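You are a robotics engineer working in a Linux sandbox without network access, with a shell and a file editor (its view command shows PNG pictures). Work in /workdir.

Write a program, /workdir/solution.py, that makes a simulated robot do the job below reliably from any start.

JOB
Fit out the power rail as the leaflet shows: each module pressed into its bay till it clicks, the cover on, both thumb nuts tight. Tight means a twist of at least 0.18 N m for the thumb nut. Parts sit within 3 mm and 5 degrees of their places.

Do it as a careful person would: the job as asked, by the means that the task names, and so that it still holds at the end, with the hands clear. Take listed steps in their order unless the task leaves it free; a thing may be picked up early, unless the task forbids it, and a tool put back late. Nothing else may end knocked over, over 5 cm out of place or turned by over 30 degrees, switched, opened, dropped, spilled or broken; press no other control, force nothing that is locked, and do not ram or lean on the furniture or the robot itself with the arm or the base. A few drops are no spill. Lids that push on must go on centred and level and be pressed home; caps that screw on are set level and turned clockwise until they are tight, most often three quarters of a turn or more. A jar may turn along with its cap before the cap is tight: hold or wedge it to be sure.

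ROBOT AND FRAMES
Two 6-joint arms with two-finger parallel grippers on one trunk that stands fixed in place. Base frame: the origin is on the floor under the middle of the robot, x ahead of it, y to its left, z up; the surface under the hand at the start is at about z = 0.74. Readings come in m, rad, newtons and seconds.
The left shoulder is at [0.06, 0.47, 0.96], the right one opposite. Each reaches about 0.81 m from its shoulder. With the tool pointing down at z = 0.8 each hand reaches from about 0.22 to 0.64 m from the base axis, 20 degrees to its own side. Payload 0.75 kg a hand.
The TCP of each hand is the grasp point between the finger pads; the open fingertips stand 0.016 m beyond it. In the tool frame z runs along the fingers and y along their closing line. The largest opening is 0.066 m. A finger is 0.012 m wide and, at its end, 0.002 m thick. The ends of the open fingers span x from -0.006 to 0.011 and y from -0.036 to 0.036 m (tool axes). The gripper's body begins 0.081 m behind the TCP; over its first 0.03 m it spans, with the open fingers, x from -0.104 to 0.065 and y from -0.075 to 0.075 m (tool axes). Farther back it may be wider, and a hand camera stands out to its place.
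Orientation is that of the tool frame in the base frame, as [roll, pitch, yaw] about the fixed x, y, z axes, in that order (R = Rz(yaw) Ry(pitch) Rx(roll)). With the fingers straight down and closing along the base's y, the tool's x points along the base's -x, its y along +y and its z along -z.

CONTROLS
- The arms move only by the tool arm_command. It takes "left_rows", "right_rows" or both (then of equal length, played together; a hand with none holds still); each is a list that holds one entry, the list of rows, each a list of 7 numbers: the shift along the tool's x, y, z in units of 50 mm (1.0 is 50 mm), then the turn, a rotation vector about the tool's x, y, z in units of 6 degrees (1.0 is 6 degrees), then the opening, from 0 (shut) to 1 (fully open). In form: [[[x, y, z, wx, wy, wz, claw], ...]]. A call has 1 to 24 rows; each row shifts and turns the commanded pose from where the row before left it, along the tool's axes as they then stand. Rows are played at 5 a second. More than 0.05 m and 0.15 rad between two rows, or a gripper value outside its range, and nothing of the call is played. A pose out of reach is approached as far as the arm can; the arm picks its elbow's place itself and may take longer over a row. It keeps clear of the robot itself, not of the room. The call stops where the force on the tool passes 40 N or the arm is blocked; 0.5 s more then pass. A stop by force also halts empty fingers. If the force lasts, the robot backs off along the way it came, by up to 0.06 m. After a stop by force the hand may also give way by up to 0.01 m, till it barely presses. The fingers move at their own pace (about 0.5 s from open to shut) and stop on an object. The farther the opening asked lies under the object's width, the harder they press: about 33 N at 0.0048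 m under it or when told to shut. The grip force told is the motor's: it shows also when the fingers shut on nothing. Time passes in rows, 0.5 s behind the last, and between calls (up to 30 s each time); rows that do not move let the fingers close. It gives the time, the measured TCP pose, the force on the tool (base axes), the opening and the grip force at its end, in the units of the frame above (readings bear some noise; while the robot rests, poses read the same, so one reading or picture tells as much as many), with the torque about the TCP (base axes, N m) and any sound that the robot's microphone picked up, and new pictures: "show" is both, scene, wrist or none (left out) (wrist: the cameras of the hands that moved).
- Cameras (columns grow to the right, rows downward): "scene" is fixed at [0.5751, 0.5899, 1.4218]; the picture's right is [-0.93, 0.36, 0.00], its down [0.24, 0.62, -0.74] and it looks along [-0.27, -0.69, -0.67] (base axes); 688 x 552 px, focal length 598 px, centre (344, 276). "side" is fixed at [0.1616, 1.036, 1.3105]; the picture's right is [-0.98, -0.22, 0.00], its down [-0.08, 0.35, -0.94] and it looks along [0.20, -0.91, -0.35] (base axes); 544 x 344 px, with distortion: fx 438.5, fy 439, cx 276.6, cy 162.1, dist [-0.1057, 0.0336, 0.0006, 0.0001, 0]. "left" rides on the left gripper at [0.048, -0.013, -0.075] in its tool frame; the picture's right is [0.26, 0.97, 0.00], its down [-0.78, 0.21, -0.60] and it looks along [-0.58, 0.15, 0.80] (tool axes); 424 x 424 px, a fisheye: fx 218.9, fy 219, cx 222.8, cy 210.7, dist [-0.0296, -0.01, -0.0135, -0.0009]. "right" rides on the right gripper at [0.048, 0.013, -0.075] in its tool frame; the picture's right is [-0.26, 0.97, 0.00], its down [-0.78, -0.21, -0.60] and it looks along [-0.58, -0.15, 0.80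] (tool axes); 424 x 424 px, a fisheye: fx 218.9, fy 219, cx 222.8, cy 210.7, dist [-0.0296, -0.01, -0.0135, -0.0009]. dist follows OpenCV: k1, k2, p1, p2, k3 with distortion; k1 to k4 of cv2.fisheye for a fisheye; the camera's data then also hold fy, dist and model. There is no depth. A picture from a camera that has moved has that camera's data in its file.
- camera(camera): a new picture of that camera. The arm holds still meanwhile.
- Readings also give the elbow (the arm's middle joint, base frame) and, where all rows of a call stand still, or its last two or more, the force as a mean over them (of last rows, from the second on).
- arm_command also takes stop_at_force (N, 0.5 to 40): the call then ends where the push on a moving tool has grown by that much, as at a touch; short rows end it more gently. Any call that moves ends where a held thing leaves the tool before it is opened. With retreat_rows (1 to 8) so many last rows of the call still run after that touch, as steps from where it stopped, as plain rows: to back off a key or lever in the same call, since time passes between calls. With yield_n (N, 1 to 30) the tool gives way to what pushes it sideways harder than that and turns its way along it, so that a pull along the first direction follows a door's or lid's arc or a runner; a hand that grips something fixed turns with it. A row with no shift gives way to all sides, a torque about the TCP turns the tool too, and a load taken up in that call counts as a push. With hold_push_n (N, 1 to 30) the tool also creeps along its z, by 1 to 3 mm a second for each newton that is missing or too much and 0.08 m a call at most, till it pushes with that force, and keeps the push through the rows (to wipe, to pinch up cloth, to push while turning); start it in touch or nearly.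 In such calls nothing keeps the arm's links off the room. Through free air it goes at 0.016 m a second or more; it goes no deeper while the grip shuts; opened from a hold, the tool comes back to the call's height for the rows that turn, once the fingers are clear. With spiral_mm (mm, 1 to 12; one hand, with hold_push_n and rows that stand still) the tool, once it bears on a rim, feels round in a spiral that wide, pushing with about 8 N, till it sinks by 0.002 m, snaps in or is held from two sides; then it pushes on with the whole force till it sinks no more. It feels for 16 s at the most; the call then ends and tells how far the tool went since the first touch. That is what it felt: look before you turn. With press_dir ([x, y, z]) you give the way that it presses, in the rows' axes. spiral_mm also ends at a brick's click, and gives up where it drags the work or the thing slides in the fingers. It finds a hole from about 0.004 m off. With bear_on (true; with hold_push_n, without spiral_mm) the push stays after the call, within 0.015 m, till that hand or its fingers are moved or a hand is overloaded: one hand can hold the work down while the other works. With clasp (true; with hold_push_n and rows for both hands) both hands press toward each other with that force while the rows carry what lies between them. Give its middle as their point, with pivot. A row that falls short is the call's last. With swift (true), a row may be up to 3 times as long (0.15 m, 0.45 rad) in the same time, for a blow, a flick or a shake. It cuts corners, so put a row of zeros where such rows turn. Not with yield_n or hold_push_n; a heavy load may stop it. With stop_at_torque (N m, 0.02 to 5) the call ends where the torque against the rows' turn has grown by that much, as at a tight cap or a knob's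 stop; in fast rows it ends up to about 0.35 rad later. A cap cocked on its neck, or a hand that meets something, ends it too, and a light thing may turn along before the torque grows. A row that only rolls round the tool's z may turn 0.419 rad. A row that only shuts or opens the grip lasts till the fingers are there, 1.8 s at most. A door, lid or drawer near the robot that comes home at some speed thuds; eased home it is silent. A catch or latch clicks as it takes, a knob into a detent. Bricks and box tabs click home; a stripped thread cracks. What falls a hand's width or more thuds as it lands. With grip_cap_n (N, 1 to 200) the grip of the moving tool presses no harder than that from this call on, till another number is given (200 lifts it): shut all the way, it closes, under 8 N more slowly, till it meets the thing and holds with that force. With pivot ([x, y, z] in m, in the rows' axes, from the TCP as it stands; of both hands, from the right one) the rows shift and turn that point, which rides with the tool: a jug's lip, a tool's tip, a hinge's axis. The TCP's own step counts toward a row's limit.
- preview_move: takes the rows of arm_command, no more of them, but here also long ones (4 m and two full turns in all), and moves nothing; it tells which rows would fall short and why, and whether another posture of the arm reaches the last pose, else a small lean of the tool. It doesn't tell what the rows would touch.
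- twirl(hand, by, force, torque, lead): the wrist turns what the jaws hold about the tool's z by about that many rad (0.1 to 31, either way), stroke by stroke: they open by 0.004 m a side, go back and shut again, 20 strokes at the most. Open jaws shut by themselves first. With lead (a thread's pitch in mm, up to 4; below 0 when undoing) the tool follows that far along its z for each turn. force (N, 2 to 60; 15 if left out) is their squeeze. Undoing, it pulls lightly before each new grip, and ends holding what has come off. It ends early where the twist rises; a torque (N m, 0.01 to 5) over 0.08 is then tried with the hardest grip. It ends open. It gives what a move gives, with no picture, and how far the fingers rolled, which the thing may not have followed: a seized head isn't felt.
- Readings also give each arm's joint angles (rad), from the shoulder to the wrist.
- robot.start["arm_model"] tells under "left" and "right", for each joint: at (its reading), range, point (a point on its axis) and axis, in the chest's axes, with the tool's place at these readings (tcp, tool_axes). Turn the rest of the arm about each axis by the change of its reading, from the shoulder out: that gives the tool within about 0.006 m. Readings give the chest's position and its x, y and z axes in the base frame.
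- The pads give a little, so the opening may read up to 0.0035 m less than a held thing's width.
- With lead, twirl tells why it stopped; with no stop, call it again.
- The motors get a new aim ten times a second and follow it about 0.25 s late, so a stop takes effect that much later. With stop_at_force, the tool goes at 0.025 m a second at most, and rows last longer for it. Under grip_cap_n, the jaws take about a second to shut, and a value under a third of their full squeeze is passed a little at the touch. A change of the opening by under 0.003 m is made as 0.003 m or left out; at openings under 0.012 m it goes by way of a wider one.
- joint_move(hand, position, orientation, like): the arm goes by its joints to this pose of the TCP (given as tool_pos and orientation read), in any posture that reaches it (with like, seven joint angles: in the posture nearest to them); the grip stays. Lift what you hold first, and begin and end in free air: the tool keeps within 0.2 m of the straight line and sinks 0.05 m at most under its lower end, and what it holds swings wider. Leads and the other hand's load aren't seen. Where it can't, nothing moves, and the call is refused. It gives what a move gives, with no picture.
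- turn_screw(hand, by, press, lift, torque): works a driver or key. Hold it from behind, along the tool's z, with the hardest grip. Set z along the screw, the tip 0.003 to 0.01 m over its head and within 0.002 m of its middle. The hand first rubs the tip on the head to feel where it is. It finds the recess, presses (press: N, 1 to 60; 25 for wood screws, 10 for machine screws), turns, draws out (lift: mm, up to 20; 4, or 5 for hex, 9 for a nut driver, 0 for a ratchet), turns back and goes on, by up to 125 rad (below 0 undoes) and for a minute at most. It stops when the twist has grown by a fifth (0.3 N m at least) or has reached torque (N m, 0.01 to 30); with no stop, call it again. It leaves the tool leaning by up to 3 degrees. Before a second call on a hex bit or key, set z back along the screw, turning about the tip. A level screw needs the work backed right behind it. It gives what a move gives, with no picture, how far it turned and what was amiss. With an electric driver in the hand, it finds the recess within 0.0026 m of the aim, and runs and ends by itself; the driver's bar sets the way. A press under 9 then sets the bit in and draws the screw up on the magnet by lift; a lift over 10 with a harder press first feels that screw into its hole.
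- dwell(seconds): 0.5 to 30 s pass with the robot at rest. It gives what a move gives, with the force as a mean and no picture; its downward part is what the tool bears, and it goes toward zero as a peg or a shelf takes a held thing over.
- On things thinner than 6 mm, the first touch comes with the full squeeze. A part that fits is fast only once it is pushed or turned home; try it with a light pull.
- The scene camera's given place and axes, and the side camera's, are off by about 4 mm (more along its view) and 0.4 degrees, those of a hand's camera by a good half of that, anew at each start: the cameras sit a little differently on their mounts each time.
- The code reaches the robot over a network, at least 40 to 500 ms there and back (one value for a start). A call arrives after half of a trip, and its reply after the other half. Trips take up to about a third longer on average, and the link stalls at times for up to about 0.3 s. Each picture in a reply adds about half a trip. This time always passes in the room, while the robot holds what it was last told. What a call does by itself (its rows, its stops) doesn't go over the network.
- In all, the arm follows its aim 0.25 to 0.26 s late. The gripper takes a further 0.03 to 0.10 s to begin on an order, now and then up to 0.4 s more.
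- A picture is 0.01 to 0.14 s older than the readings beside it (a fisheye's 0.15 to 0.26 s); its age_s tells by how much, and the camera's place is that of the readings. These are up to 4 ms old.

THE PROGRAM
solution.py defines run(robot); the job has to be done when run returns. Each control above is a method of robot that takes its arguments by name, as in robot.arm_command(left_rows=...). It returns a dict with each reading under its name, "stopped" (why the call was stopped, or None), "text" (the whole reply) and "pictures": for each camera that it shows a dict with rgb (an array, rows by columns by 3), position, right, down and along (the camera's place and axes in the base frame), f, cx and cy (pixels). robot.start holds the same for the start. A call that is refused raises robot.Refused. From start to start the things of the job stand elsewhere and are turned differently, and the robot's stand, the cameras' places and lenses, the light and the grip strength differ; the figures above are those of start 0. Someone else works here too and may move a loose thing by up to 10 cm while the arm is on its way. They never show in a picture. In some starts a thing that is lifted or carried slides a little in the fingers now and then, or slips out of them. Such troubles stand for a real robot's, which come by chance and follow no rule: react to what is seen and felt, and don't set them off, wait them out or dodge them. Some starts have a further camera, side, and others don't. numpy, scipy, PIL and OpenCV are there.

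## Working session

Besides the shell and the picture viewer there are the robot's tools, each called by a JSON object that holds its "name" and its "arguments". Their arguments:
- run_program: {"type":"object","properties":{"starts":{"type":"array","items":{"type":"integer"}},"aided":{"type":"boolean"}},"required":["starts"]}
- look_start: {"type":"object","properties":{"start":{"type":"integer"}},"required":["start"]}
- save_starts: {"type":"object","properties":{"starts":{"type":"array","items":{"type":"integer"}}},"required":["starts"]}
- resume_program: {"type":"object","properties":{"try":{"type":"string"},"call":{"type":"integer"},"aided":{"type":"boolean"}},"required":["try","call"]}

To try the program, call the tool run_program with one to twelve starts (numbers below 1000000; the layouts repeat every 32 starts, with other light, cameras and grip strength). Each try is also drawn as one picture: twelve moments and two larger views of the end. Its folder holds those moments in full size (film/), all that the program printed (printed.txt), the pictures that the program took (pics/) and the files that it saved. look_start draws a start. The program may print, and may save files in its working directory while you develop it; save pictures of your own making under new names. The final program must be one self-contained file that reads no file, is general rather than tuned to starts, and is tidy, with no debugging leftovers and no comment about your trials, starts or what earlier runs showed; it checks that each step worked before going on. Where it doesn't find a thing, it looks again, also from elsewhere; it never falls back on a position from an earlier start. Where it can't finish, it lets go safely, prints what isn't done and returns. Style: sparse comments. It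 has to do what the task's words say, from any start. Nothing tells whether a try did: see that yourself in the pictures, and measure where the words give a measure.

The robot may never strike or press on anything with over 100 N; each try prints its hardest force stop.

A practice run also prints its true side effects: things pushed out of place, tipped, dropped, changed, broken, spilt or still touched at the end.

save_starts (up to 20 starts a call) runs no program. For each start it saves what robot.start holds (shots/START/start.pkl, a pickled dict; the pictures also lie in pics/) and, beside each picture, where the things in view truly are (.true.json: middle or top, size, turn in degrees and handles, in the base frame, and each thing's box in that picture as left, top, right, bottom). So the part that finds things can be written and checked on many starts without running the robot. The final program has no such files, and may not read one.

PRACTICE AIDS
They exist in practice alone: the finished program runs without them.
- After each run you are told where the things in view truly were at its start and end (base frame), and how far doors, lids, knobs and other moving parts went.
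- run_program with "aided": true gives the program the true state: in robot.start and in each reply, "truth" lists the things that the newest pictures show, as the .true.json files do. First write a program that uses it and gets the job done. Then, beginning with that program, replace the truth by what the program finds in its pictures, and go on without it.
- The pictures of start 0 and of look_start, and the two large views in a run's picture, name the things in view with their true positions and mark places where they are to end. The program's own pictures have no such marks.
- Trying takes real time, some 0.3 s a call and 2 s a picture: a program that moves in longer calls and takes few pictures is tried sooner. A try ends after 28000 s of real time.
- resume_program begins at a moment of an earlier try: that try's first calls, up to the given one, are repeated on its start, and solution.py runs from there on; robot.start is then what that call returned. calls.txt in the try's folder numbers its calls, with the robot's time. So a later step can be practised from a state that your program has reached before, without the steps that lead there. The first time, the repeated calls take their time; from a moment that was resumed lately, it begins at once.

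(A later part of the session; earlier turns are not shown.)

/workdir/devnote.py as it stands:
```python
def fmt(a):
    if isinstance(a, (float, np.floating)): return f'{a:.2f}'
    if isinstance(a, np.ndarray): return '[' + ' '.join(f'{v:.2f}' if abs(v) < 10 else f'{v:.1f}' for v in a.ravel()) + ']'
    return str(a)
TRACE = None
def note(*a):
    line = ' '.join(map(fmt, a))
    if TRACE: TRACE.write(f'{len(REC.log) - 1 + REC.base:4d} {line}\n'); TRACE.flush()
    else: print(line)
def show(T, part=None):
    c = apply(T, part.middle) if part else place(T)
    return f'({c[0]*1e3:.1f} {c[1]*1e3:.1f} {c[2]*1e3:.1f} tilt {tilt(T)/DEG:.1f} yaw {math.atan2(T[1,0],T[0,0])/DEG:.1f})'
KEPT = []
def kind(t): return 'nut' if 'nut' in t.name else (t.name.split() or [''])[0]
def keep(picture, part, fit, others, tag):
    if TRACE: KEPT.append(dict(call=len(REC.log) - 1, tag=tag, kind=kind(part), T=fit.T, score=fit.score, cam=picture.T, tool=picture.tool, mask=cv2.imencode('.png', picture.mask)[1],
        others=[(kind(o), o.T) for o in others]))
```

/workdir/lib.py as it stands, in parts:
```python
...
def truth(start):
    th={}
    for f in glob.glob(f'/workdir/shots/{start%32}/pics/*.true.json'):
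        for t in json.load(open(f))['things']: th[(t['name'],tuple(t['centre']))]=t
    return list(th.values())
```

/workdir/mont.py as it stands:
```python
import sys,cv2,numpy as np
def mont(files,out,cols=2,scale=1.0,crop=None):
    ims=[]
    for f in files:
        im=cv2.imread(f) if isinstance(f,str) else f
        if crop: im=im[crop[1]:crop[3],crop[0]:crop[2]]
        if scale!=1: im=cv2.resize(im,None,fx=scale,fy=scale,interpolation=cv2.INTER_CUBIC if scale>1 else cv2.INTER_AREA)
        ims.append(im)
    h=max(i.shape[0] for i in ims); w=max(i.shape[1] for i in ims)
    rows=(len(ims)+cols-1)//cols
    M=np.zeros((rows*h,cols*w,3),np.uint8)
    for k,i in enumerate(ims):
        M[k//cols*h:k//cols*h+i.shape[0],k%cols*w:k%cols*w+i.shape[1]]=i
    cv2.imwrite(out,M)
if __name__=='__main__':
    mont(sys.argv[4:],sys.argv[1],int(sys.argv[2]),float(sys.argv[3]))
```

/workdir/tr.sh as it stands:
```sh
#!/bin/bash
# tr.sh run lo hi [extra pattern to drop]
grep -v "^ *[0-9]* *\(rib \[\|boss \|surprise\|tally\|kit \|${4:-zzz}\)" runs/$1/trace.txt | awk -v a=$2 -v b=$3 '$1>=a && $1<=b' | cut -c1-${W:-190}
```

```bash
cd /workdir && W=170 ./tr.sh 024_start37 215 470 "   step\|   level\|   end\|push"
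```

```text
 216 fingertips right 0.24 130.00 25.00
 218 rail 0.88 310 [-0.18 -0.54 -0.78 0.04 0.11 0.04]
 218 in bay 0.73 104 [0.27 -0.09 15.8 0.50 -0.04 -0.33]
 224   TEXT heard: snap
 227 rail 0.87 315 [-0.28 -0.25 -0.51 -0.07 0.08 0.00]
 227 in bay 0.79 92 [0.07 -0.27 1.67 0.23 -0.10 -0.15]
 227 CHECKPOINT done2
 229 sight white module 0.85 120 contrast 0.49 (466.4 -364.8 774.4 tilt 0.5 yaw -4.6) moved [1.21 -0.37 -0.04]
 229 plan white module right 0.18 lean 50.00 closing [0.00 1.00 0.00] rests 728
 233 sight white module 0.84 122 contrast 0.57 (468.3 -365.3 774.9 tilt 0.7 yaw 175.2) moved [1.90 -0.51 0.57]
 237 at grasp [-0.35 0.84 -0.70 0.38 0.07 -0.05] [-2.80 -0.20 1.30]
 238 gap 44.00 [-0.05 0.74 -0.80 0.38 0.07 -0.05] [-2.91 -0.73 3.06]
 240 grip 0.83 0.83 89 [0.19 0.11 -0.14 0.09 0.69 -0.28] [0.02 0.00 0.00 -0.00 0.03 -0.01] gap 44.00
 240 next 0.00 3.09
 244 grip 0.66 0.66 89 [0.06 -0.12 0.22 0.05 0.23 0.08] [0.02 0.02 0.01 -0.01 0.03 -0.02] gap 44.00
 244 rail 0.81 247 [0.57 0.99 1.83 0.29 0.04 0.07]
 247    start [0.82 -1.10 -2.39 -0.23 -0.10 -0.06]
 253 grip 0.67 0.74 88 [-0.54 0.05 -1.50 0.11 -2.63 -0.08] [-0.27 0.05 -0.19 -0.13 -0.53 -0.06] gap 44.00
 253 rail 0.85 219 [0.28 0.41 -0.03 0.21 0.08 -0.08]
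 256    start [0.27 0.18 -0.98 -0.07 0.08 -0.15]
 260 grip 0.78 0.79 72 [0.23 0.00 0.21 -0.07 0.71 0.17] [0.10 -0.01 0.28 0.00 0.33 -0.02] gap 44.00
 260    corners [-9.86 -10.2 -10.6 -11.0]
 263 fingertips right 0.12 110.00 20.00
 266 rail 0.81 344 [-0.36 -1.04 -1.37 0.18 0.05 -0.07]
 266 in bay 0.70 104 [0.05 -0.09 15.2 0.54 0.59 -0.14]
 273   TEXT heard: snap
 276 rail 0.84 356 [-0.31 -0.33 -0.28 0.06 0.06 0.07]
 276 in bay 0.75 91 [0.15 -0.34 2.16 1.08 -0.16 -0.14]
 276 CHECKPOINT done3
 279 sight blue module 0.83 116 contrast 1.06 (558.6 221.1 772.3 tilt 0.6 yaw 13.4) moved [-1.21 -0.92 -1.18]
 279 plan blue module left 3.84 lean 0.00 closing [-1.00 0.00 0.00] rests 788
 283 sight blue module 0.76 116 contrast 0.87 (558.8 221.8 772.6 tilt 0.6 yaw 13.2) moved [0.18 0.72 0.30]
 286 at grasp [0.07 -0.36 -0.14 -0.05 0.05 0.20] [1.50 -2.40 2.20]
 287 gap 44.00 [0.06 -0.15 -0.44 -0.08 0.15 0.38] [-1.85 0.36 4.00]
 289 grip 0.81 0.80 88 [0.25 0.04 -0.32 -0.02 0.49 0.08] [0.01 0.00 0.01 0.01 0.04 -0.00] gap 44.00
 289 next inf 3.84
 292 put down (398.4 59.4 762.5 tilt 0.2 yaw -104.8) [3.57 -0.01 2.15 -0.03 -0.73 -0.18] [-2.70 2.60 6.70]
 295 plan blue module right 0.04 lean 20.00 closing [0.00 1.00 0.00] rests 788
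 299 sight blue module 0.74 129 contrast 1.45 (401.6 61.3 764.5 tilt 5.3 yaw -104.7) moved [3.28 1.85 1.96]
 303 at grasp [1.23 0.89 1.69 -0.05 -0.48 0.27] [-1.70 -1.40 -2.00]
 304 gap 44.00 [1.68 2.50 5.31 0.04 -0.40 0.33] [-1.76 -2.55 -2.18]
 306 grip 0.60 0.74 75 [1.69 -0.05 -1.48 -0.11 -0.51 0.05] [-2.40 -0.02 -0.78 -0.02 -4.35 0.09] gap 44.00
 306 next 0.00 3.04
 308 grip 0.66 0.66 76 [-0.10 -0.09 0.21 0.02 -0.01 0.02] [-0.00 -0.00 0.03 -0.00 0.02 -0.00] gap 44.00
 308 rail 0.79 137 [0.33 0.90 1.47 0.15 0.07 -0.05]
 311    start [-0.15 0.18 -0.49 0.00 0.24 -0.26]
 314 grip 0.64 0.64 75 [0.30 0.08 -0.31 0.10 0.24 -0.11] [0.41 0.03 0.03 -0.02 0.55 0.02] gap 44.00
 314    corners [-9.34 -9.75 -9.74 -10.1]
 317 fingertips right 0.06 120.00 10.00
 319 rail 0.34 259 [-5.98 2.01 4.80 -0.16 0.02 0.13]
 319 TROUBLE the rail is not where it was
 324 rail from afar 0.83 310 [0.04 -1.20 -1.72 -0.04 -0.57 -0.09]
 326 sight blue module 0.79 101 contrast 1.13 (570.5 -172.5 797.9 tilt 0.4 yaw -91.2) moved [0.97 0.13 1.48]
 326 fingertips right 0.06 120.00 10.00
 328 rail 0.57 258 [-0.28 -0.08 -1.52 0.04 0.04 -0.02]
 328 in bay 0.83 104 [-0.31 -0.05 19.3 -0.38 -0.14 -0.31]
 336   TEXT heard: snap
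 339 rail 0.53 224 [0.07 -0.04 -0.15 0.05 0.04 0.07]
 339 in bay 0.82 86 [-0.16 -0.46 3.13 -0.03 -0.36 -0.20]
 339 fingertips right 0.04 120.00 10.00
 341 rail 0.34 267 [-4.50 0.78 1.84 0.13 0.05 0.62]
 341 TROUBLE the rail is not where it was
 346 rail from afar 0.83 276 [1.38 0.65 1.72 0.20 -0.56 -0.14]
 348 sight blue module 0.78 88 contrast 1.06 (568.7 -172.8 782.3 tilt 0.7 yaw 89.0) moved [-1.84 -0.74 -1.32]
 348 fingertips right 0.04 120.00 10.00
 350 rail 0.53 218 [-0.83 -0.71 -0.58 0.04 -0.00 0.03]
 350 in bay 0.76 89 [-0.37 -0.38 3.01 0.14 -0.10 -0.11]
 359   STOP stopped in row 3 (right hand): the force on the tool passed its limit at 42 N (the readings are from after the stop); the commanded pose is now the measured o
 362 rail 0.58 272 [-0.62 0.32 -0.32 0.10 0.02 0.16]
 362 in bay 0.86 89 [-0.11 -0.35 2.50 -0.22 -0.16 -0.10]
 362 CHECKPOINT done4
 365 sight cover 0.71 139 contrast 1.00 (481.4 37.8 766.4 tilt 0.4 yaw -90.2) moved [-0.10 -1.28 0.07]
 365 cover plan right 1.04 5.00
 369 sight cover 0.80 239 contrast 1.00 (482.4 -199.6 766.4 tilt 0.6 yaw 90.3) moved [1.80 1.20 0.01]
 373 at grasp [0.64 -0.32 0.49 0.11 -0.34 0.23] [5.80 4.30 -2.70]
 374 gap 44.30 [0.34 -0.42 0.69 0.17 -0.29 0.35] [5.39 3.44 -0.81]
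 376 grip 0.73 0.73 122 [-0.62 0.26 -0.04 -0.09 0.66 0.31] [-0.04 0.05 0.07 0.03 -0.04 0.02] gap 44.30
 378 grip 0.70 0.70 122 [0.10 0.06 -0.03 -0.04 0.41 -0.05] [-0.01 -0.02 -0.02 -0.01 0.01 0.01] gap 44.30
 378 rail 0.49 171 [-0.25 0.03 0.48 -0.01 -0.00 -0.15]
 381    start [-0.08 0.33 65.6 -0.17 1.23 72.2] [8.90 5.10 -1.80]
 382    cover [-0.60 -1.68 58.4 -0.74 -2.12 66.9] [2.50 0.90 1.40]
 383    cover [-0.16 0.34 55.1 -0.16 -0.11 54.9] [-6.10 -3.40 0.50]
 384 grip 0.73 0.76 105 [0.04 -0.11 0.21 0.03 -0.10 -0.04] [-0.26 -0.11 -0.09 -0.17 -0.79 0.15] gap 44.30
 384    heights [55.0 54.7]
 389 cover seat 0.69 282 [0.11 -0.05 2.31 0.11 0.43 1.09]
 389 CHECKPOINT done5
 392 sight thumb nut 0.70 96 contrast 0.83 (655.1 164.3 750.9 tilt 38.2 yaw 84.8) moved [1.51 -0.44 -1.60]
 392 plan thumb nut left 0.59 lean 67.50 closing [0.00 1.00 0.00] rests 2196
 395 sight thumb nut 0.61 99 contrast 1.00 (656.4 164.7 749.9 tilt 37.3 yaw -13.1) moved [1.32 0.41 -1.07]
 399 at grasp [-0.19 0.34 0.33 -0.09 -0.28 -0.19] [-3.30 2.50 2.60]
 400 gap 24.50 [-0.39 -0.15 0.03 -0.18 -0.22 -0.13] [-8.79 5.16 1.96]
 402 grip 0.53 0.64 61 [0.16 0.11 -1.44 0.01 0.44 -0.03] [0.15 0.00 0.18 -0.02 2.48 0.04] gap 24.50
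 402 next 0.00 4.42
 402 first arc -260.00 45.00 lean 70.64
 404 grip 0.60 0.63 62 [-0.52 0.06 0.78 0.01 -0.63 -0.03] [-0.15 -0.05 0.38 0.02 -0.89 -0.06] gap 24.50
 404 rail 0.64 136 [0.45 -1.16 2.51 0.02 -0.00 0.19]
 407    start [0.26 2.95 4.80 -0.13 -0.23 0.07] [6.10 -9.30 -4.70] [0.16 -0.99 -0.00]
 408    feel [-0.32 3.35 -0.59 0.17 -0.15 -0.01] [-1.70 -1.30 5.90]
 409    feel [-0.15 3.11 -0.65 0.28 -0.37 0.03] [-2.40 3.30 7.40]
 410    feel [1.51 0.24 -0.67 0.50 -0.32 -0.23] [-4.20 7.60 6.90]
 411    feel [1.10 0.53 -0.90 0.44 -0.95 -0.91] [6.30 -10.6 7.00]
 412    feel [0.69 0.01 -0.98 0.60 -0.60 0.10] [-5.70 10.4 8.70]
 413    feel [1.58 -0.73 -1.01 0.87 -0.92 -1.19] [6.50 -11.6 6.90]
 414    feel [-0.86 1.17 -0.65 0.59 -0.30 -0.17] [-6.00 9.50 8.10]
 415 grip 0.65 0.63 51 [-0.11 -0.03 -0.00 0.01 -0.13 -0.03] [-0.99 -0.06 -1.96 -0.03 -11.6 0.05] gap 24.50
 415 rail 0.60 153 [-0.28 -0.60 0.35 -0.06 -0.16 -0.00]
 415    on stud False [-1.78 -0.31 -0.65] 0.74
 417 grip 0.65 0.65 63 [-0.05 0.03 0.13 -0.00 -0.35 0.00] [-0.21 -0.04 0.54 0.02 -0.49 -0.05] gap 24.50
 417 rail 0.65 144 [0.50 0.66 -0.00 -0.02 0.03 0.04]
 420    start [2.00 -5.65 7.75 -0.46 -0.09 -0.07] [-2.80 3.80 -1.90] [-0.16 0.99 0.00]
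 421    feel [-0.16 -4.51 -1.00 0.74 -0.56 -0.89] [2.30 -4.80 8.00]
 422    feel [-0.00 -4.29 -0.81 0.05 -0.31 -0.42] [-4.30 5.70 6.40]
 423    feel [-1.78 -1.70 -1.04 0.49 -0.82 -1.29] [5.70 -12.8 6.60]
 424    feel [-1.50 -1.20 -0.74 0.45 0.20 -0.36] [-7.10 9.40 7.70]
 425    feel [-0.87 -1.01 -1.51 0.77 -0.88 -1.16] [5.50 -11.7 6.30]
 426    feel [-1.79 0.33 -1.07 0.61 -0.01 0.00] [-6.70 10.7 7.80]
 427    feel [0.92 -0.32 -1.14 0.43 -0.95 -1.10] [6.30 -11.6 7.40]
 428 grip 0.66 0.63 46 [-0.06 -0.03 0.04 0.01 -0.29 -0.01] [-0.95 -0.06 -2.12 -0.06 -11.0 0.11] gap 24.50
 428 rail 0.62 155 [0.79 0.23 -0.10 -0.11 -0.30 -0.11]
 428    on stud False [0.75 0.63 -0.62] 1.29
 430 grip 0.67 0.67 64 [-0.10 -0.02 0.24 0.00 -0.03 -0.00] [-0.10 0.01 0.24 0.00 0.00 -0.00] gap 24.50
 430 rail 0.66 141 [-0.06 -0.33 -0.04 0.10 -0.10 0.06]
 433    start [-0.44 4.52 3.79 -0.08 0.22 -0.05] [6.60 -9.10 -4.50] [0.16 -0.99 -0.00]
 434    feel [0.19 2.58 -1.02 -0.42 -0.15 -0.36] [-2.40 3.40 4.10]
 435    feel [0.18 2.45 -1.11 -0.35 -0.25 -0.43] [3.00 -2.00 5.70]
 436    feel [1.08 -0.05 -1.06 0.07 -0.11 -0.19] [-5.50 11.3 4.90]
 437    feel [0.36 0.43 -1.42 0.56 -0.87 -0.79] [6.70 -11.5 5.30]
 438    feel [-0.03 -0.18 -1.00 0.19 -0.27 -0.05] [-6.10 9.40 5.60]
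 439    feel [1.30 -0.44 -1.35 0.55 -1.09 -1.19] [6.60 -11.6 6.30]
 440    feel [-1.46 0.87 -1.03 0.09 0.12 0.06] [-4.90 7.50 5.30]
 441 grip 0.59 0.67 52 [-0.07 0.02 -0.21 -0.03 0.09 0.07] [-0.77 -0.04 -2.25 0.02 -11.1 -0.03] gap 24.50
 441 rail 0.64 156 [-1.30 0.26 0.12 -0.14 -0.08 -0.72]
 441    on stud False [0.03 -3.76 1.01] 11.06
 443 grip 0.61 0.67 61 [0.10 -0.02 -0.14 -0.02 -0.01 0.03] [0.60 0.07 2.70 0.03 10.6 -0.09] gap 24.50
 443 rail 0.73 145 [0.85 0.10 -0.06 -0.07 -0.09 0.32]
 446    start [-0.39 -2.39 1.56 -0.31 0.24 -0.37] [-1.40 2.20 0.90] [-0.15 0.99 -0.00]
 447    feel [1.27 -4.53 -0.59 -0.38 0.04 -0.20] [-5.60 7.80 5.20]
 448    feel [0.54 -4.46 -0.71 0.20 -0.88 -0.68] [7.50 -11.1 7.20]
 449    feel [-1.55 -0.54 -1.09 0.73 -1.05 -0.92] [6.10 -11.6 7.10]
 450    feel [0.07 -2.58 -0.46 -0.30 -0.18 -0.14] [-6.90 9.70 5.00]
 451    feel [-0.89 -1.09 -1.29 0.75 -1.27 -1.10] [5.80 -11.7 7.30]
 452    feel [-0.24 -3.74 -0.45 -0.14 -0.14 -0.21] [-6.10 10.5 4.90]
 453    feel [3.00 2.02 -3.61 0.71 -0.87 -0.49] [6.80 -10.1 4.70]
 454    feel [2.89 1.81 -4.18 0.36 -0.24 -0.30] [-8.10 11.3 6.50]
 455 grip 0.59 0.59 46 [-0.42 0.04 -1.02 -0.05 0.09 0.12] [-1.51 -0.06 -1.41 0.00 -11.4 -0.01] gap 24.50
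 455 rail 0.59 147 [-0.88 0.36 -0.12 -0.06 -0.18 0.27]
 455    on stud True [-1.48 3.69 -3.29] 0.45
 456 TROUBLE the thumb nut does not go onto its stud
 457 TROUBLE there is no spot for the thumb nut
 457 TROUBLE there is no spot for the thumb nut
 457 TROUBLE there is no spot for the thumb nut
 457 TROUBLE there is no spot for the thumb nut
 457 TROUBLE there is no spot for the thumb nut
 457 TROUBLE there is no spot for the thumb nut
 457 TROUBLE there is no spot for the thumb nut
 458   STOP stopped in row 11 (left hand): the force on the tool changed by as much as was asked; the commanded pose now lies on the row's line, as far along as the tool 
```

```bash
cd /workdir && cat kv.py lib.py ed.py; python3 kv.py 024_start37 319 341 1.2
```

```text
"""kv.py run [first last] : draws kept fits"""
from lib import *
def kept(run):
    log=pickle.load(open(f'runs/{run}/log.pkl','rb')); out=[]
    for k in pickle.load(open(f'runs/{run}/kept.pkl','rb')):
        i=k['call']
        while log[i][0]!='camera': i-=1
        shot=list(log[i][2]['pictures'].values())[0]; p=Picture({**shot,'rgb':cv2.imdecode(shot['rgb'],1)})
        p.T,p.tool,p.mask=k['cam'],k['tool'],cv2.imdecode(k['mask'],0); k['pic']=p; k['i']=i; out.append(k)
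    return out
SH={**MODULES,'nut':NUT,'rail':RAIL,'cover':COVER,'leaflet':LEAFLET,'closed':CLOSED}
if __name__=='__main__':
    run=sys.argv[1]; lo,hi=(int(sys.argv[2]),int(sys.argv[3])) if len(sys.argv)>3 else (0,9999)
    by={}
    for k in kept(run):
        if lo<=k['i']<=hi: by.setdefault(k['i'],[]).append(k)
    ims=[]; sc=float(sys.argv[4]) if len(sys.argv)>4 else 1
    for i,ks in by.items():
        im=draw(ks[0]['pic'],[(SH[k['kind']],k['T']) for k in ks],sc,others=[O(SH[n],T) for n,T in ks[-1]['others'] if n in SH and n not in [k['kind'] for k in ks]],mask=False)[:int(330*sc)]
        cv2.putText(im,f"{i} "+' '.join(f"{k['tag']} {k['score']:.2f}" for k in ks),(2,im.shape[0]-6),0,.5,(255,255,255),1); ims.append(im)
    mont(ims,'v/a.png',min(len(ims),int(4/sc)))
import glob,json,pickle,sys,time,os
open('/tmp/all.py','w').write(''.join(open(_f).read() for _f in sorted(glob.glob('/workdir/src/*.py')))); exec(compile(open('/tmp/all.py').read(),'/tmp/all.py','exec'))
from mont import mont
np.set_printoptions(precision=2,suppress=True,linewidth=200)
U=np.array([1e3]*3+[1/DEG]*3)
exec(open('/workdir/devnote.py').read())
def loadpic(f):
    d=json.load(open(f.replace('.png','.json'))); d['rgb']=cv2.imread(f)[:,:,::-1].copy(); return d
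def logpics(run):
    return [e for e in pickle.load(open(run+'/log.pkl','rb')) if e['tag'].startswith('pic')]
def read(r,h): return pose(r[h+'_tool_pos'],Rotation.from_euler('xyz',r[h+'_orientation']).as_matrix())
class O:
    def __init__(s,shape,T): s.shape,s.T=shape,T
def draw(p,items,scale=2,crop=None,others=(),gamma=1,mask=True):
    im=cv2.resize(np.uint8(255*(p.rgb[:,:,::-1].clip(0,255)/255)**gamma),None,fx=scale,fy=scale,interpolation=cv2.INTER_CUBIC)
    if mask: cv2.drawContours(im,cv2.findContours(cv2.resize(p.mask,None,fx=scale,fy=scale,interpolation=0),cv2.RETR_LIST,cv2.CHAIN_APPROX_SIMPLE)[0],-1,(0,160,255),1)
    for sh,T in items:
        e=p.visible(sh,T,[O(*o) for o in items if o[1] is not T]+list(others))
        if not len(e): continue
        at,n=p.trace(e,T); off,st=p.steps(at,n,e[:,3],2)
        for a,o,s in zip(at,off,st):
            c=(0,255,0) if abs(o)<0.7 and s>0.3 else (255,0,255)
            cv2.circle(im,tuple(np.round(((a+0.5)*scale-0.5)*16).astype(int)),16,c,-1,cv2.LINE_AA,4)
    if crop is not None:
        u,v,r=crop; im=cv2.getRectSubPix(im,(int(2*r*scale),)*2,(float(u*scale),float(v*scale)))
    return im
def bundle(build,g,free,obs,reaches=(5,4,3,3,2,2,2,1.5,1.5),slack=[.02]*3+[.1]*3):
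    """obs: [picture,T,key,others]; build(g,key) -> shape with the same number of points"""
    g=dict(g); n=len(free)
    for reach in reaches:
        blocks=[]; cache={}
        for p,T,key,others in obs:
            if key not in cache: cache[key]=build(g,key),[build({**g,k:g[k]+0.02},key) for k in free]
            sh,shs=cache[key]
            eye=apply(inv(T),place(p.T)); al=sh.outline(eye); e=p.visible(sh,T,others)
            ix=[int(np.argmin(np.abs(al-r).sum((1,2)))) for r in e]
            J,off,tr=p.equations(e,T,reach)
            def dd(s):
                o=s.outline(eye)
                return (((o[ix][:,0]-e[:,0])@T[:3,:3].T)*J[:,:3]).sum(1)/0.02 if len(o)==len(al) else np.zeros(len(e))
            blocks.append((J,np.stack([dd(s) for s in shs],1),off,tr))
        dg=np.zeros(n); dp=[np.zeros(6) for _ in obs]
        for it in range(4):
            A=np.eye(n)/4; b=np.zeros(n); keep=[]; res=[]
            for (J,Jg,off,tr),d in zip(blocks,dp):
                miss=off-J@d-Jg@dg; w=tr/(1+(miss/(0.4*reach))**2)**2; res.append(miss[tr>.5])
                Hpp=np.linalg.inv((J.T*w)@J+np.diag(1/np.square(slack))); Hpg=(J.T*w)@Jg; bp=(J.T*w)@off
                A+=(Jg.T*w)@Jg-Hpg.T@Hpp@Hpg; b+=(Jg.T*w)@off-Hpg.T@Hpp@bp; keep.append((Hpp,Hpg,bp))
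            dg=np.linalg.solve(A,b); dp=[H@(bp-Hg@dg) for H,Hg,bp in keep]
        for k,d in zip(free,dg): g[k]+=d
        for o,d in zip(obs,dp): o[1]=nudged(o[1],d)
    sd=np.sqrt(np.diag(np.linalg.inv(A)))*.4
    print('median miss',np.median(np.abs(np.concatenate(res))))
    print(', '.join(f'{k}={g[k]:.2f}({s:.2f})' for k,s in zip(free,sd)))
    return g
class End(BaseException): pass
class Replay:
    class Refused(Exception): pass
    def __init__(s,run,verbose=False):
        s.log=pickle.load(open(f'/workdir/runs/{run}/log.pkl','rb')); s.i=0; s.start=s.fat(s.log[0][2])
    @staticmethod
    def fat(r):
        r=dict(r); r['pictures']={k:{**p,'rgb':cv2.imdecode(p['rgb'],1)} for k,p in r['pictures'].items()}; return r
    def __getattr__(s,name):
        if name.startswith('__'): raise AttributeError(name)
        def call(**kw):
            if name=='camera':
                while s.i+1<len(s.log) and s.log[s.i+1][0]!='camera': s.i+=1
            if s.i+1>=len(s.log): raise End()
            if s.log[s.i+1][0]!=name: return s.fat([e for e in s.log[:s.i+1] if e[0]!='camera'][-1][2])
            s.i+=1; return s.fat(s.log[s.i][2])
        return call
def truth(start):
    th={}
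    for f in glob.glob(f'/workdir/shots/{start%32}/pics/*.true.json'):
        for t in json.load(open(f))['things']: th[(t['name'],tuple(t['centre']))]=t
    return list(th.values())
def sub(f,*pairs):
    f=f if '/' in f else 'src/'+f
    s=open(f).read()
    for a,b in pairs:
        assert a in s,(f,a[:60]); s=s.replace(a,b)
    open(f,'w').write(s)
def cut(f,a,b,new):
    f=f if '/' in f else 'src/'+f
    s=open(f).read(); i=s.index(a); j=s.index(b,i+1) if b else len(s)
    open(f,'w').write(s[:i]+new+s[j:])
```

```bash
cd /workdir && cat runs/024_start39/printed.txt | tail -30; W=150 ./tr.sh 024_start39 27 700 "   step\|   level\|   end\|push\|   at \|   stroke\|nut 0\|at grasp\|gap \|   start\|next \|grip 0.[6-9]\|rail 0.[6-9]\|   cover\|   corners"
```

```text
Trying again, as the red module slipped out.
Trying again, as the rail is not where it was.
Trying again, as the cover slipped out.
Trying again, as the rail is not where it was.
Trying again, as the thumb nut slipped out.
Trying again, as the thumb nut slipped out.
The modules are home, the cover is on and both thumb nuts are tight.
calls 927 pictures 137 real 2162 in calls 2083 cpu 74 clock 1494.9
  29 sight thumb nut 0.81 83 contrast 0.77 (614.3 -191.4 749.7 tilt 2.1 yaw -42.1) moved [1.79 -0.51 0.62]
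  29 plan thumb nut left inf lean 172.50 closing [0.00 1.00 0.00] rests 1692
  29 plan thumb nut right 1.19 lean 15.00 closing [0.00 1.00 0.00] rests 1476
  29 plan thumb nut right 1.19 lean 15.00 closing [0.00 1.00 0.00] rests 1476
  32 sight thumb nut 0.67 81 contrast 1.14 (614.7 -191.4 750.3 tilt 1.2 yaw 8.0) moved [0.44 -0.04 0.56]
  41 put down (560.6 -349.6 759.0 tilt 0.1 yaw 20.7) [1.36 0.68 0.66 0.36 -0.65 0.09] [1.30 -0.40 3.70]
  44 CHECKPOINT survey
  46 sight red module 0.82 122 contrast 1.07 (448.8 -376.1 772.9 tilt 0.3 yaw 179.4) moved [-0.26 0.99 -0.29]
  46 plan red module right 0.11 lean 30.00 closing [1.00 -0.00 0.00] rests 624
  50 sight red module 0.72 106 contrast 0.81 (448.3 -376.5 772.9 tilt 0.2 yaw -0.7) moved [-0.46 -0.41 0.03]
  56   STOP stopped in row 9 (right hand): the held thing left the tool; the commanded pose is now the measured one
  56 TROUBLE the red module slipped out
  60 rail from afar 0.86 549 [1.19 -0.39 0.20 0.26 -0.11 0.11]
  62 sight red module 0.49 93 contrast 0.00 (454.9 -380.3 871.4 tilt 123.7 yaw -89.2) moved [-4.69 -16.6 9.33]
  62 SEEK red module
  64 red module candidate [435.8 -367.2 773.0] 1 0.85 143 0.77 (447.8 -366.1 770.9 tilt 0.5 yaw -174.6)
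  66 sight red module 0.81 122 contrast 1.05 (448.4 -364.8 772.9 tilt 0.3 yaw -174.9) moved [0.53 1.35 2.04]
  66 plan red module right 0.11 lean 30.00 closing [1.00 -0.00 0.00] rests 628
  70 sight red module 0.37 117 contrast -0.07 (446.7 -353.6 779.4 tilt 73.3 yaw 7.2) moved [-1.64 11.2 6.48]
  70 SEEK red module
  72 red module candidate [439.3 -323.1 773.0] 1 0.81 134 0.90 (447.5 -313.3 770.9 tilt 0.3 yaw 3.6)
  74 sight red module 0.83 122 contrast 1.07 (447.6 -312.0 773.5 tilt 0.3 yaw -177.0) moved [0.18 1.34 2.57]
  74 plan red module right 0.15 lean 40.00 closing [-1.00 0.00 0.00] rests 628
  77 sight red module 0.77 122 contrast 1.05 (447.6 -311.9 773.7 tilt 0.3 yaw 2.7) moved [-0.02 0.09 0.23]
  94 fingertips right 0.26 110.00 25.00
  96 in bay 0.81 100 [0.17 0.06 16.4 1.38 -0.98 0.02]
 105   TEXT heard: snap
 108 in bay 0.84 99 [-0.19 -0.11 1.00 0.22 0.34 0.07]
 108 CHECKPOINT done1
 111 sight white module 0.82 120 contrast 0.66 (395.4 171.7 772.6 tilt 0.5 yaw 36.1) moved [0.72 0.33 -0.96]
 111 plan white module right 3.65 lean 60.00 closing [0.00 1.00 0.00] rests 648
 115 sight white module 0.73 112 contrast -0.24 (398.0 172.6 775.7 tilt 0.1 yaw 36.0) moved [2.68 0.86 3.19]
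 122 grip 0.56 0.49 54 [0.11 -0.31 -0.74 -0.10 -0.12 0.01] [-2.26 -0.08 -0.24 0.31 -7.16 -0.57] gap 43.90
 124 put down (430.6 -351.3 771.3 tilt 0.1 yaw -44.3) [-1.11 0.64 2.76 0.62 -0.61 -0.17] [-7.40 -2.40 9.60]
 127 plan white module right 0.08 lean 30.00 closing [0.00 1.00 0.00] rests 648
 130 sight white module 0.69 104 contrast 0.59 (430.0 -349.4 773.9 tilt 0.8 yaw -44.6) moved [-0.67 1.85 2.67]
 148 fingertips right 0.12 110.00 20.00
 151 in bay 0.83 105 [-0.16 -0.12 17.2 0.39 0.75 -0.32]
 157   TEXT heard: snap
 160 in bay 0.80 97 [0.10 -0.29 1.68 0.25 -0.38 -0.01]
 160 CHECKPOINT done2
 162 sight white module 0.84 141 contrast 0.37 (501.4 -459.0 769.3 tilt 12.3 yaw -47.5) moved [-0.68 -1.41 0.40]
 162 plan white module right 0.19 lean 10.00 closing [-0.00 -1.00 0.00] rests 648
 165 sight white module 0.85 120 contrast 0.26 (502.1 -457.8 769.8 tilt 12.2 yaw -47.3) moved [0.68 1.19 0.44]
 183 fingertips right 0.03 120.00 10.00
 185 in bay 0.76 109 [-0.54 0.19 17.1 -0.24 -1.24 -0.05]
 192   TEXT heard: snap
 195 in bay 0.82 90 [0.15 -0.31 2.45 1.00 0.26 -0.27]
 195 CHECKPOINT done3
 198 sight blue module 0.83 116 contrast 1.06 (455.1 77.0 771.8 tilt 0.6 yaw 46.5) moved [1.16 0.03 -1.26]
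 198 plan blue module left 3.12 lean 0.00 closing [0.00 1.00 0.00] rests 816
 201 sight blue module 0.82 118 contrast 0.83 (453.9 77.2 772.4 tilt 0.7 yaw 46.9) moved [-1.28 0.19 0.53]
 211 put down (424.9 88.7 771.3 tilt 0.1 yaw -134.3) [-0.80 2.19 4.58 0.13 -0.04 -0.28] [-6.60 8.20 9.10]
 214 plan blue module right 0.12 lean 30.00 closing [0.00 1.00 0.00] rests 816
 221 sight blue module 0.75 100 contrast 0.76 (426.8 91.3 773.8 tilt 0.1 yaw -134.5) moved [1.91 2.61 2.57]
 233 grip 0.51 0.73 67 [0.80 0.22 -0.96 0.21 -0.08 -0.15] [2.68 -0.27 3.97 -0.12 6.49 0.02] gap 43.90
 242 fingertips right 0.01 70.00 5.00
 244 rail 0.51 173 [-0.57 -0.06 -0.74 -0.04 -0.00 0.23]
 244 in bay 0.76 113 [0.80 0.06 18.4 -0.66 3.13 0.19]
 250   TEXT heard: snap
 253 rail 0.49 151 [0.42 4.53 4.07 -0.02 -0.04 -0.02]
 253 in bay 0.44 93 [0.01 -0.59 9.94 1.49 -0.23 0.08]
 253 fingertips right 0.01 80.00 5.00
 255 rail 0.48 169 [0.04 -4.95 -4.48 0.25 -0.08 0.02]
 255 in bay 0.79 82 [-0.01 -0.16 2.13 0.09 -0.20 -0.06]
 270 rail 0.44 166 [-0.04 -0.84 -0.80 0.03 -0.02 0.06]
 270 TROUBLE the rail is not where it was
 275 rail from afar 0.50 291 [2.24 1.38 5.76 0.16 -0.08 0.15]
 277 sight blue module 0.80 89 contrast 1.16 (553.5 -207.4 781.4 tilt 0.1 yaw -89.5) moved [-3.16 -1.98 -7.31]
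 277 fingertips right 0.00 0.00 0.00
 279 in bay 0.81 88 [0.51 0.11 0.66 0.28 0.40 0.01]
 292   STOP stopped in row 2 (right hand): the force on the tool passed its limit at 42 N (the readings are from after the stop); the commanded pose i
 295 in bay 0.77 77 [2.21 -0.17 1.03 0.03 1.89 0.02]
 295 CHECKPOINT done4
 297 sight cover 0.85 172 contrast 1.00 (435.2 -11.5 766.1 tilt 0.4 yaw -89.3) moved [1.92 0.44 0.92]
 297 cover plan right 1.00 0.00
 301 sight cover 0.74 302 contrast 1.00 (436.8 -250.6 765.9 tilt 0.2 yaw 90.7) moved [-1.19 -0.51 -0.20]
 309   STOP stopped in row 6 (right hand): the held thing left the tool; the commanded pose is now the measured one
 309 TROUBLE the cover slipped out
 315 rail from afar 0.64 61 [2.80 -7.27 4.04 -0.03 0.05 -0.11]
 317 sight cover 0.33 309 contrast 1.00 (523.6 -242.9 829.5 tilt 0.3 yaw 90.7) moved [10.3 -1.15 -2.76]
 317 SEEK cover
 319 cover candidate [492.8 -130.4 754.0] 1 0.88 377 1.00 (474.0 -8.1 764.3 tilt 20.9 yaw -89.2)
 321 sight cover 0.84 179 contrast 1.00 (475.5 -7.3 764.6 tilt 20.7 yaw -89.3) moved [1.52 0.82 0.34]
 321 cover plan right 2.08 0.00
 324 sight cover 0.81 187 contrast 1.00 (476.7 -246.2 763.7 tilt 21.0 yaw 90.6) moved [-1.74 -0.33 -0.98]
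 333 rail 0.53 170 [-2.48 -1.05 -2.30 0.02 -0.09 0.20]
 342 rail 0.51 169 [-1.07 -0.01 -1.22 0.01 -0.04 -0.09]
 351 rail 0.41 130 [-0.02 -1.91 0.28 0.01 -0.04 0.08]
 351 TROUBLE the rail is not where it was
 355 put down (436.3 -250.5 765.0 tilt 0.1 yaw 90.7) [0.15 0.97 1.33 0.22 -0.20 -0.07] [-0.30 0.10 7.60]
 361 rail from afar 0.84 272 [1.87 3.88 -1.44 -0.11 -0.49 -0.15]
 364 sight cover 0.73 220 contrast 1.00 (437.6 -249.5 764.3 tilt 0.1 yaw 90.6) moved [1.28 0.98 -0.68]
 364 cover plan right 1.01 0.00
 367 sight cover 0.73 318 contrast 1.00 (436.6 -249.8 766.5 tilt 0.0 yaw 90.6) moved [-1.01 -0.26 2.11]
 380    heights [55.8 55.1]
 386 cover seat 0.65 239 [-0.07 -0.75 -2.46 -0.07 -1.49 -2.57]
 386 CHECKPOINT done5
 388 sight thumb nut 0.77 83 contrast 1.05 (561.6 -348.7 758.8 tilt 1.6 yaw 79.8) moved [0.92 0.87 -0.19]
 388 plan thumb nut right 0.11 lean 37.50 closing [0.00 1.00 0.00] rests 2448
 391 sight thumb nut 0.79 83 contrast 0.90 (561.4 -347.1 759.7 tilt 0.7 yaw 89.8) moved [-0.16 1.59 0.87]
 395   STOP stopped in row 4 (right hand): the held thing left the tool; the commanded pose is now the measured one
 395 TROUBLE the thumb nut slipped out
 401 rail from afar 0.91 465 [-0.35 -0.55 -3.02 0.29 -0.41 0.09]
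 403 sight thumb nut 0.80 83 contrast 0.97 (561.0 -348.9 757.6 tilt 1.4 yaw 58.7) moved [-0.84 -1.94 -31.8]
 403 plan thumb nut right 0.11 lean 37.50 closing [0.00 1.00 0.00] rests 2448
 406 sight thumb nut 0.79 83 contrast 0.88 (560.9 -347.0 759.1 tilt 0.5 yaw 100.7) moved [-0.17 1.86 1.53]
 412 first arc -190.00 75.00 lean 37.58
 418    feel [-3.89 0.22 -0.05 -0.02 -0.02 -0.02] [-1.40 -1.80 8.10]
 419    feel [-3.89 0.33 -0.04 -0.01 0.03 0.02] [-8.60 -5.10 4.40]
 420    feel [-0.39 1.43 -0.97 -0.02 0.13 0.24] [-8.00 -4.60 4.80]
 421    feel [0.34 1.04 -3.47 0.00 -0.01 -0.28] [6.20 1.40 11.3]
 422    feel [0.33 1.09 -3.37 -0.10 0.06 -0.12] [-10.0 -5.60 4.90]
 423    on stud True [-0.69 1.04 -3.95] 0.48
 427 arc right -185.00 85.00 lean 45.00
 436    idle [0.07 0.11 0.09 0.11 0.09 -0.01]
 587    twists [0.05 0.05 0.06 0.02 0.02 -0.07 -0.03 0.03 0.02 0.04 0.07 0.07] 24.40
 604    twists [0.11 0.09 0.06 0.02 -0.02 -0.03 -0.03 0.01 0.05 0.03 0.07 0.10] 24.60
 621    twists [0.09 0.11 0.07 0.05 -0.01 -0.15 -0.03 0.02 0.07 0.06 0.06 0.09] 24.80
 637    twists [0.14 0.15 0.10 0.09 0.11 0.09 0.19 0.33 0.37 0.41 0.37] 25.00
 648    twists [0.49 0.36 0.21 0.01 0.29] 24.40
 650 CHECKPOINT done6
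 652 sight thumb nut 0.84 83 contrast 1.00 (509.5 -349.7 758.1 tilt 1.7 yaw -158.0) moved [1.21 0.51 -0.76]
 652 plan thumb nut right 0.00 lean 0.00 closing [0.00 1.00 0.00] rests 2484
 655 sight thumb nut 0.84 81 contrast 0.98 (509.6 -349.9 759.5 tilt 0.9 yaw 34.0) moved [0.12 -0.13 1.38]
 661   STOP stopped in row 4 (right hand): the held thing left the tool; the commanded pose is now the measured one
 661 TROUBLE the thumb nut slipped out
 666 rail from afar 0.82 451 [-0.19 -1.05 -1.08 0.18 -0.59 -0.19]
 668 sight thumb nut 0.85 83 contrast 0.97 (508.0 -350.7 757.0 tilt 1.5 yaw 71.6) moved [0.30 0.09 -29.6]
 668 plan thumb nut right 0.00 lean 0.00 closing [0.00 1.00 0.00] rests 2484
 671 sight thumb nut 0.81 82 contrast 0.95 (507.7 -350.4 757.8 tilt 1.3 yaw 53.6) moved [-0.24 0.29 0.82]
 678 first arc -90.00 165.00 lean 0.46
 685    feel [-0.08 -4.45 -0.98 -0.32 0.34 0.07] [4.00 1.40 13.4]
 686    feel [0.11 -4.35 -0.98 -0.31 0.23 0.06] [4.10 2.60 13.0]
 687    feel [2.43 -1.31 -1.13 -0.29 -0.05 0.07] [-8.10 -5.70 4.00]
 688    feel [0.61 -0.76 -3.17 0.22 -0.21 0.11] [9.00 4.30 7.30]
 689    feel [0.71 -0.66 -3.07 0.22 -0.15 0.00] [-2.10 -1.70 5.80]
 690 grip 0.48 0.81 47 [-2.05 0.07 0.76 -0.00 0.19 0.00] [1.47 -0.03 -0.89 0.00 7.66 -0.00] gap 24.40
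 690    on stud True [-0.15 0.10 -3.68] 8.03
 694 arc right -90.00 165.00 lean 0.00
```

View /workdir/v/a.png

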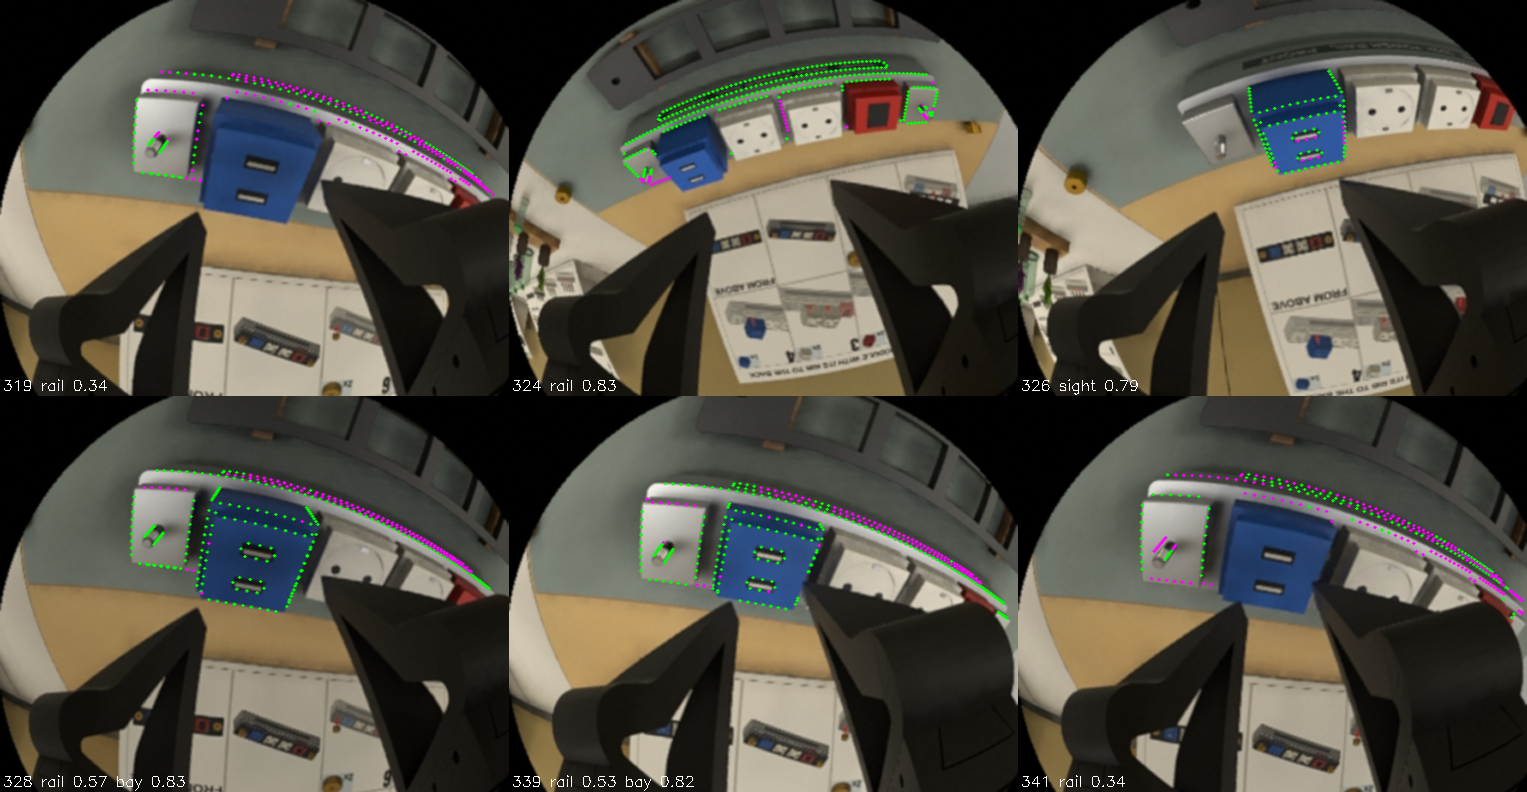

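```bash
cd /workdir && for s in 56 37; do W=170 ./tr.sh 024_start$s 24 62 | head -32; echo; done; python3 - <<'E'
from lib import *
for s in (4,5,21,22,24):
    print(s,[(t['name'],t['centre'],t.get('size')) for t in truth(s) if 'rail' in t['name'] or 'board' in t['name']])
E
```

```text
  26 blue module candidate [569.4 186.2 773.0] 3 0.80 416 0.82 (570.5 189.1 772.4 tilt 0.8 yaw -63.1)
  26 red module candidate [549.0 -313.8 773.0] 3 0.81 432 1.00 (556.6 -313.8 774.4 tilt 0.4 yaw 153.7)
  26 white module candidate [785.4 102.0 773.0] 3 0.47 203 0.51 (795.3 90.1 769.2 tilt 117.4 yaw -179.0)
  26 white module candidate [469.5 222.3 773.0] 2 0.72 284 0.57 (470.0 222.9 767.4 tilt 12.4 yaw -106.5)
  26 white module candidate [785.4 102.0 773.0] 3 0.50 186 0.51 (796.4 92.7 772.7 tilt 112.2 yaw 100.1)
  26 white module candidate [652.9 -381.9 773.0] 3 0.79 436 0.60 (639.4 -387.6 774.4 tilt 0.7 yaw 7.6)
  26 thumb nut candidate [645.3 90.1 760.0] 3 0.77 252 0.95 (644.1 90.2 758.9 tilt 1.9 yaw -113.5)
  26 thumb nut candidate [472.9 -377.7 760.0] 3 0.45 327 1.04 (471.5 -378.8 756.5 tilt 174.3 yaw -163.0)
  26 rail goal 0.60 [20.0 -24.0 0.00] 8
  26 walk left 1.13 -20.00 55.00 [-41.3 -21.2 0.00]
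  29 rail 0.80 412 [0.54 0.34 0.53 -0.02 0.19 0.14]
  31    gap 5.60 [0.35 0.25 -0.38 -0.17 -0.15 -0.10] [-5.93 4.59 3.93]
  32    moved [-28.9 -0.55 -0.26 0.64 0.46 2.15] [11.2 -1.00 -5.60]
  33    down [-28.0 -1.88 -0.13 0.46 0.00 2.26] [-7.40 16.5 5.50]
  39 rail from afar 0.58 550 [9.48 11.0 -1.02 0.38 -0.33 -2.18]
  39 walk right 0.27 20.00 25.00 [-9.23 -11.2 0.00]
  42 rail 0.79 431 [-2.21 7.86 0.27 -0.13 0.09 -0.29]
  44    gap 5.60 [-0.87 -0.08 -2.46 -0.24 0.22 -0.08] [-1.36 -0.82 2.58]
  45    moved [-11.9 -3.58 -2.25 0.15 0.53 0.32] [14.4 9.70 -4.40]
  46    down [-12.2 -3.67 -2.35 0.10 0.33 0.67] [11.1 9.20 -2.30]
  51 rail from afar 0.84 549 [-0.10 7.57 0.45 0.04 -0.35 -0.59]
  54 sight thumb nut 0.76 83 contrast 1.05 (646.5 89.6 757.1 tilt 2.3 yaw -154.9) moved [2.44 -0.64 -1.81]
  54 plan thumb nut left 1.67 lean 45.00 closing [0.00 1.00 0.00] rests 1512
  54 plan thumb nut left 1.67 lean 45.00 closing [0.00 1.00 0.00] rests 1368
  54 CHECKPOINT survey
  57 sight red module 0.85 134 contrast 1.06 (572.6 -314.8 773.3 tilt 0.7 yaw -24.4) moved [16.0 -1.04 -1.13]
  57 plan red module left inf lean 170.00 closing [-1.00 0.00 0.00] rests 660
  57 TROUBLE no hand can take the red module
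  62 rail from afar 0.84 549 [-0.48 0.05 -0.82 -0.02 -0.25 0.26]

  26 blue module candidate [554.8 216.0 773.0] 3 0.71 388 0.90 (559.8 222.0 773.5 tilt 0.3 yaw 13.7)
  26 red module candidate [436.7 -304.4 773.0] 3 0.80 355 0.89 (445.7 -293.1 774.2 tilt 0.4 yaw 85.9)
  26 white module candidate [483.0 147.8 773.0] 3 0.70 301 0.60 (479.1 146.7 774.5 tilt 0.3 yaw 77.7)
  26 white module candidate [469.0 -368.3 773.0] 3 0.79 365 0.57 (465.1 -364.4 774.4 tilt 0.9 yaw 175.6)
  26 thumb nut candidate [569.0 -379.9 760.0] 3 0.74 254 0.88 (566.8 -379.6 760.3 tilt 1.5 yaw 132.4)
  26 thumb nut candidate [647.0 164.4 760.0] 3 0.67 306 0.61 (653.6 164.7 752.5 tilt 37.2 yaw -107.0)
  26 rail goal 0.33 [20.0 -32.0 0.00] 2
  26 walk left 0.39 -30.00 35.00 [-36.3 -20.2 0.00]
  29 rail 0.68 455 [0.73 -0.30 1.00 -0.01 -0.03 0.03]
  31    gap 5.60 [-0.07 -0.37 -0.58 0.01 -0.23 -0.17] [1.77 -1.31 3.98]
  32    moved [-22.6 -2.55 0.07 0.59 0.07 1.73] [6.70 3.20 -4.80]
  33    down [-27.0 -7.25 -0.15 0.67 -0.19 1.33] [-7.70 13.5 4.20]
  39 rail from afar 0.80 550 [5.46 13.5 -1.52 0.20 -0.10 -1.62]
  39 walk right 0.22 0.00 15.00 [-27.7 -15.1 0.00]
  42 rail 0.80 344 [-0.19 0.07 1.00 0.26 0.22 0.10]
  46    gap 5.60 [1.53 0.18 -2.33 -0.13 -0.13 -0.42] [11.0 5.38 -0.21]
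  47    moved [-29.3 -10.7 -2.54 0.35 0.31 0.27] [10.5 8.40 -2.00]
  48    down [-30.3 -10.9 -2.64 0.24 0.31 0.40] [3.70 5.10 -0.50]
  53 rail from afar 0.86 549 [-0.78 4.26 -0.92 0.02 -0.19 -1.35]
  53 CHECKPOINT survey
  55 sight red module 0.86 122 contrast 0.83 (447.6 -294.0 773.5 tilt 0.3 yaw 85.6) moved [1.91 -0.92 -0.62]
  55 plan red module right 0.61 lean 50.00 closing [1.00 -0.00 0.00] rests 536
  59 sight red module 0.82 124 contrast 0.63 (448.4 -293.7 774.6 tilt 0.6 yaw -94.9) moved [0.76 0.35 1.03]

4 [('rail cover', [0.485, 0.015, 0.766], [0.284, 0.058, 0.008]), ('power rail board', [0.543, 0.015, 0.751], [0.62, 0.21, 0.022]), ('power rail', [0.603, 0.015, 0.781], [0.284, 0.058, 0.063])]
5 [('rail cover', [0.485, -0.085, 0.766], [0.284, 0.058, 0.008]), ('power rail board', [0.543, -0.085, 0.751], [0.62, 0.21, 0.022]), ('power rail', [0.603, -0.085, 0.781], [0.284, 0.058, 0.063])]
21 [('rail cover', [0.485, 0.015, 0.766], [0.284, 0.058, 0.008]), ('power rail board', [0.543, 0.015, 0.751], [0.62, 0.21, 0.022]), ('power rail', [0.603, 0.015, 0.781], [0.284, 0.058, 0.063])]
22 [('rail cover', [0.485, -0.135, 0.766], [0.284, 0.058, 0.008]), ('power rail board', [0.543, -0.135, 0.751], [0.62, 0.21, 0.022]), ('power rail', [0.603, -0.135, 0.781], [0.284, 0.058, 0.063])]
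24 [('rail cover', [0.535, -0.085, 0.766], [0.284, 0.058, 0.008]), ('power rail board', [0.593, -0.085, 0.751], [0.62, 0.21, 0.022]), ('power rail', [0.653, -0.085, 0.781], [0.284, 0.058, 0.063])]
```

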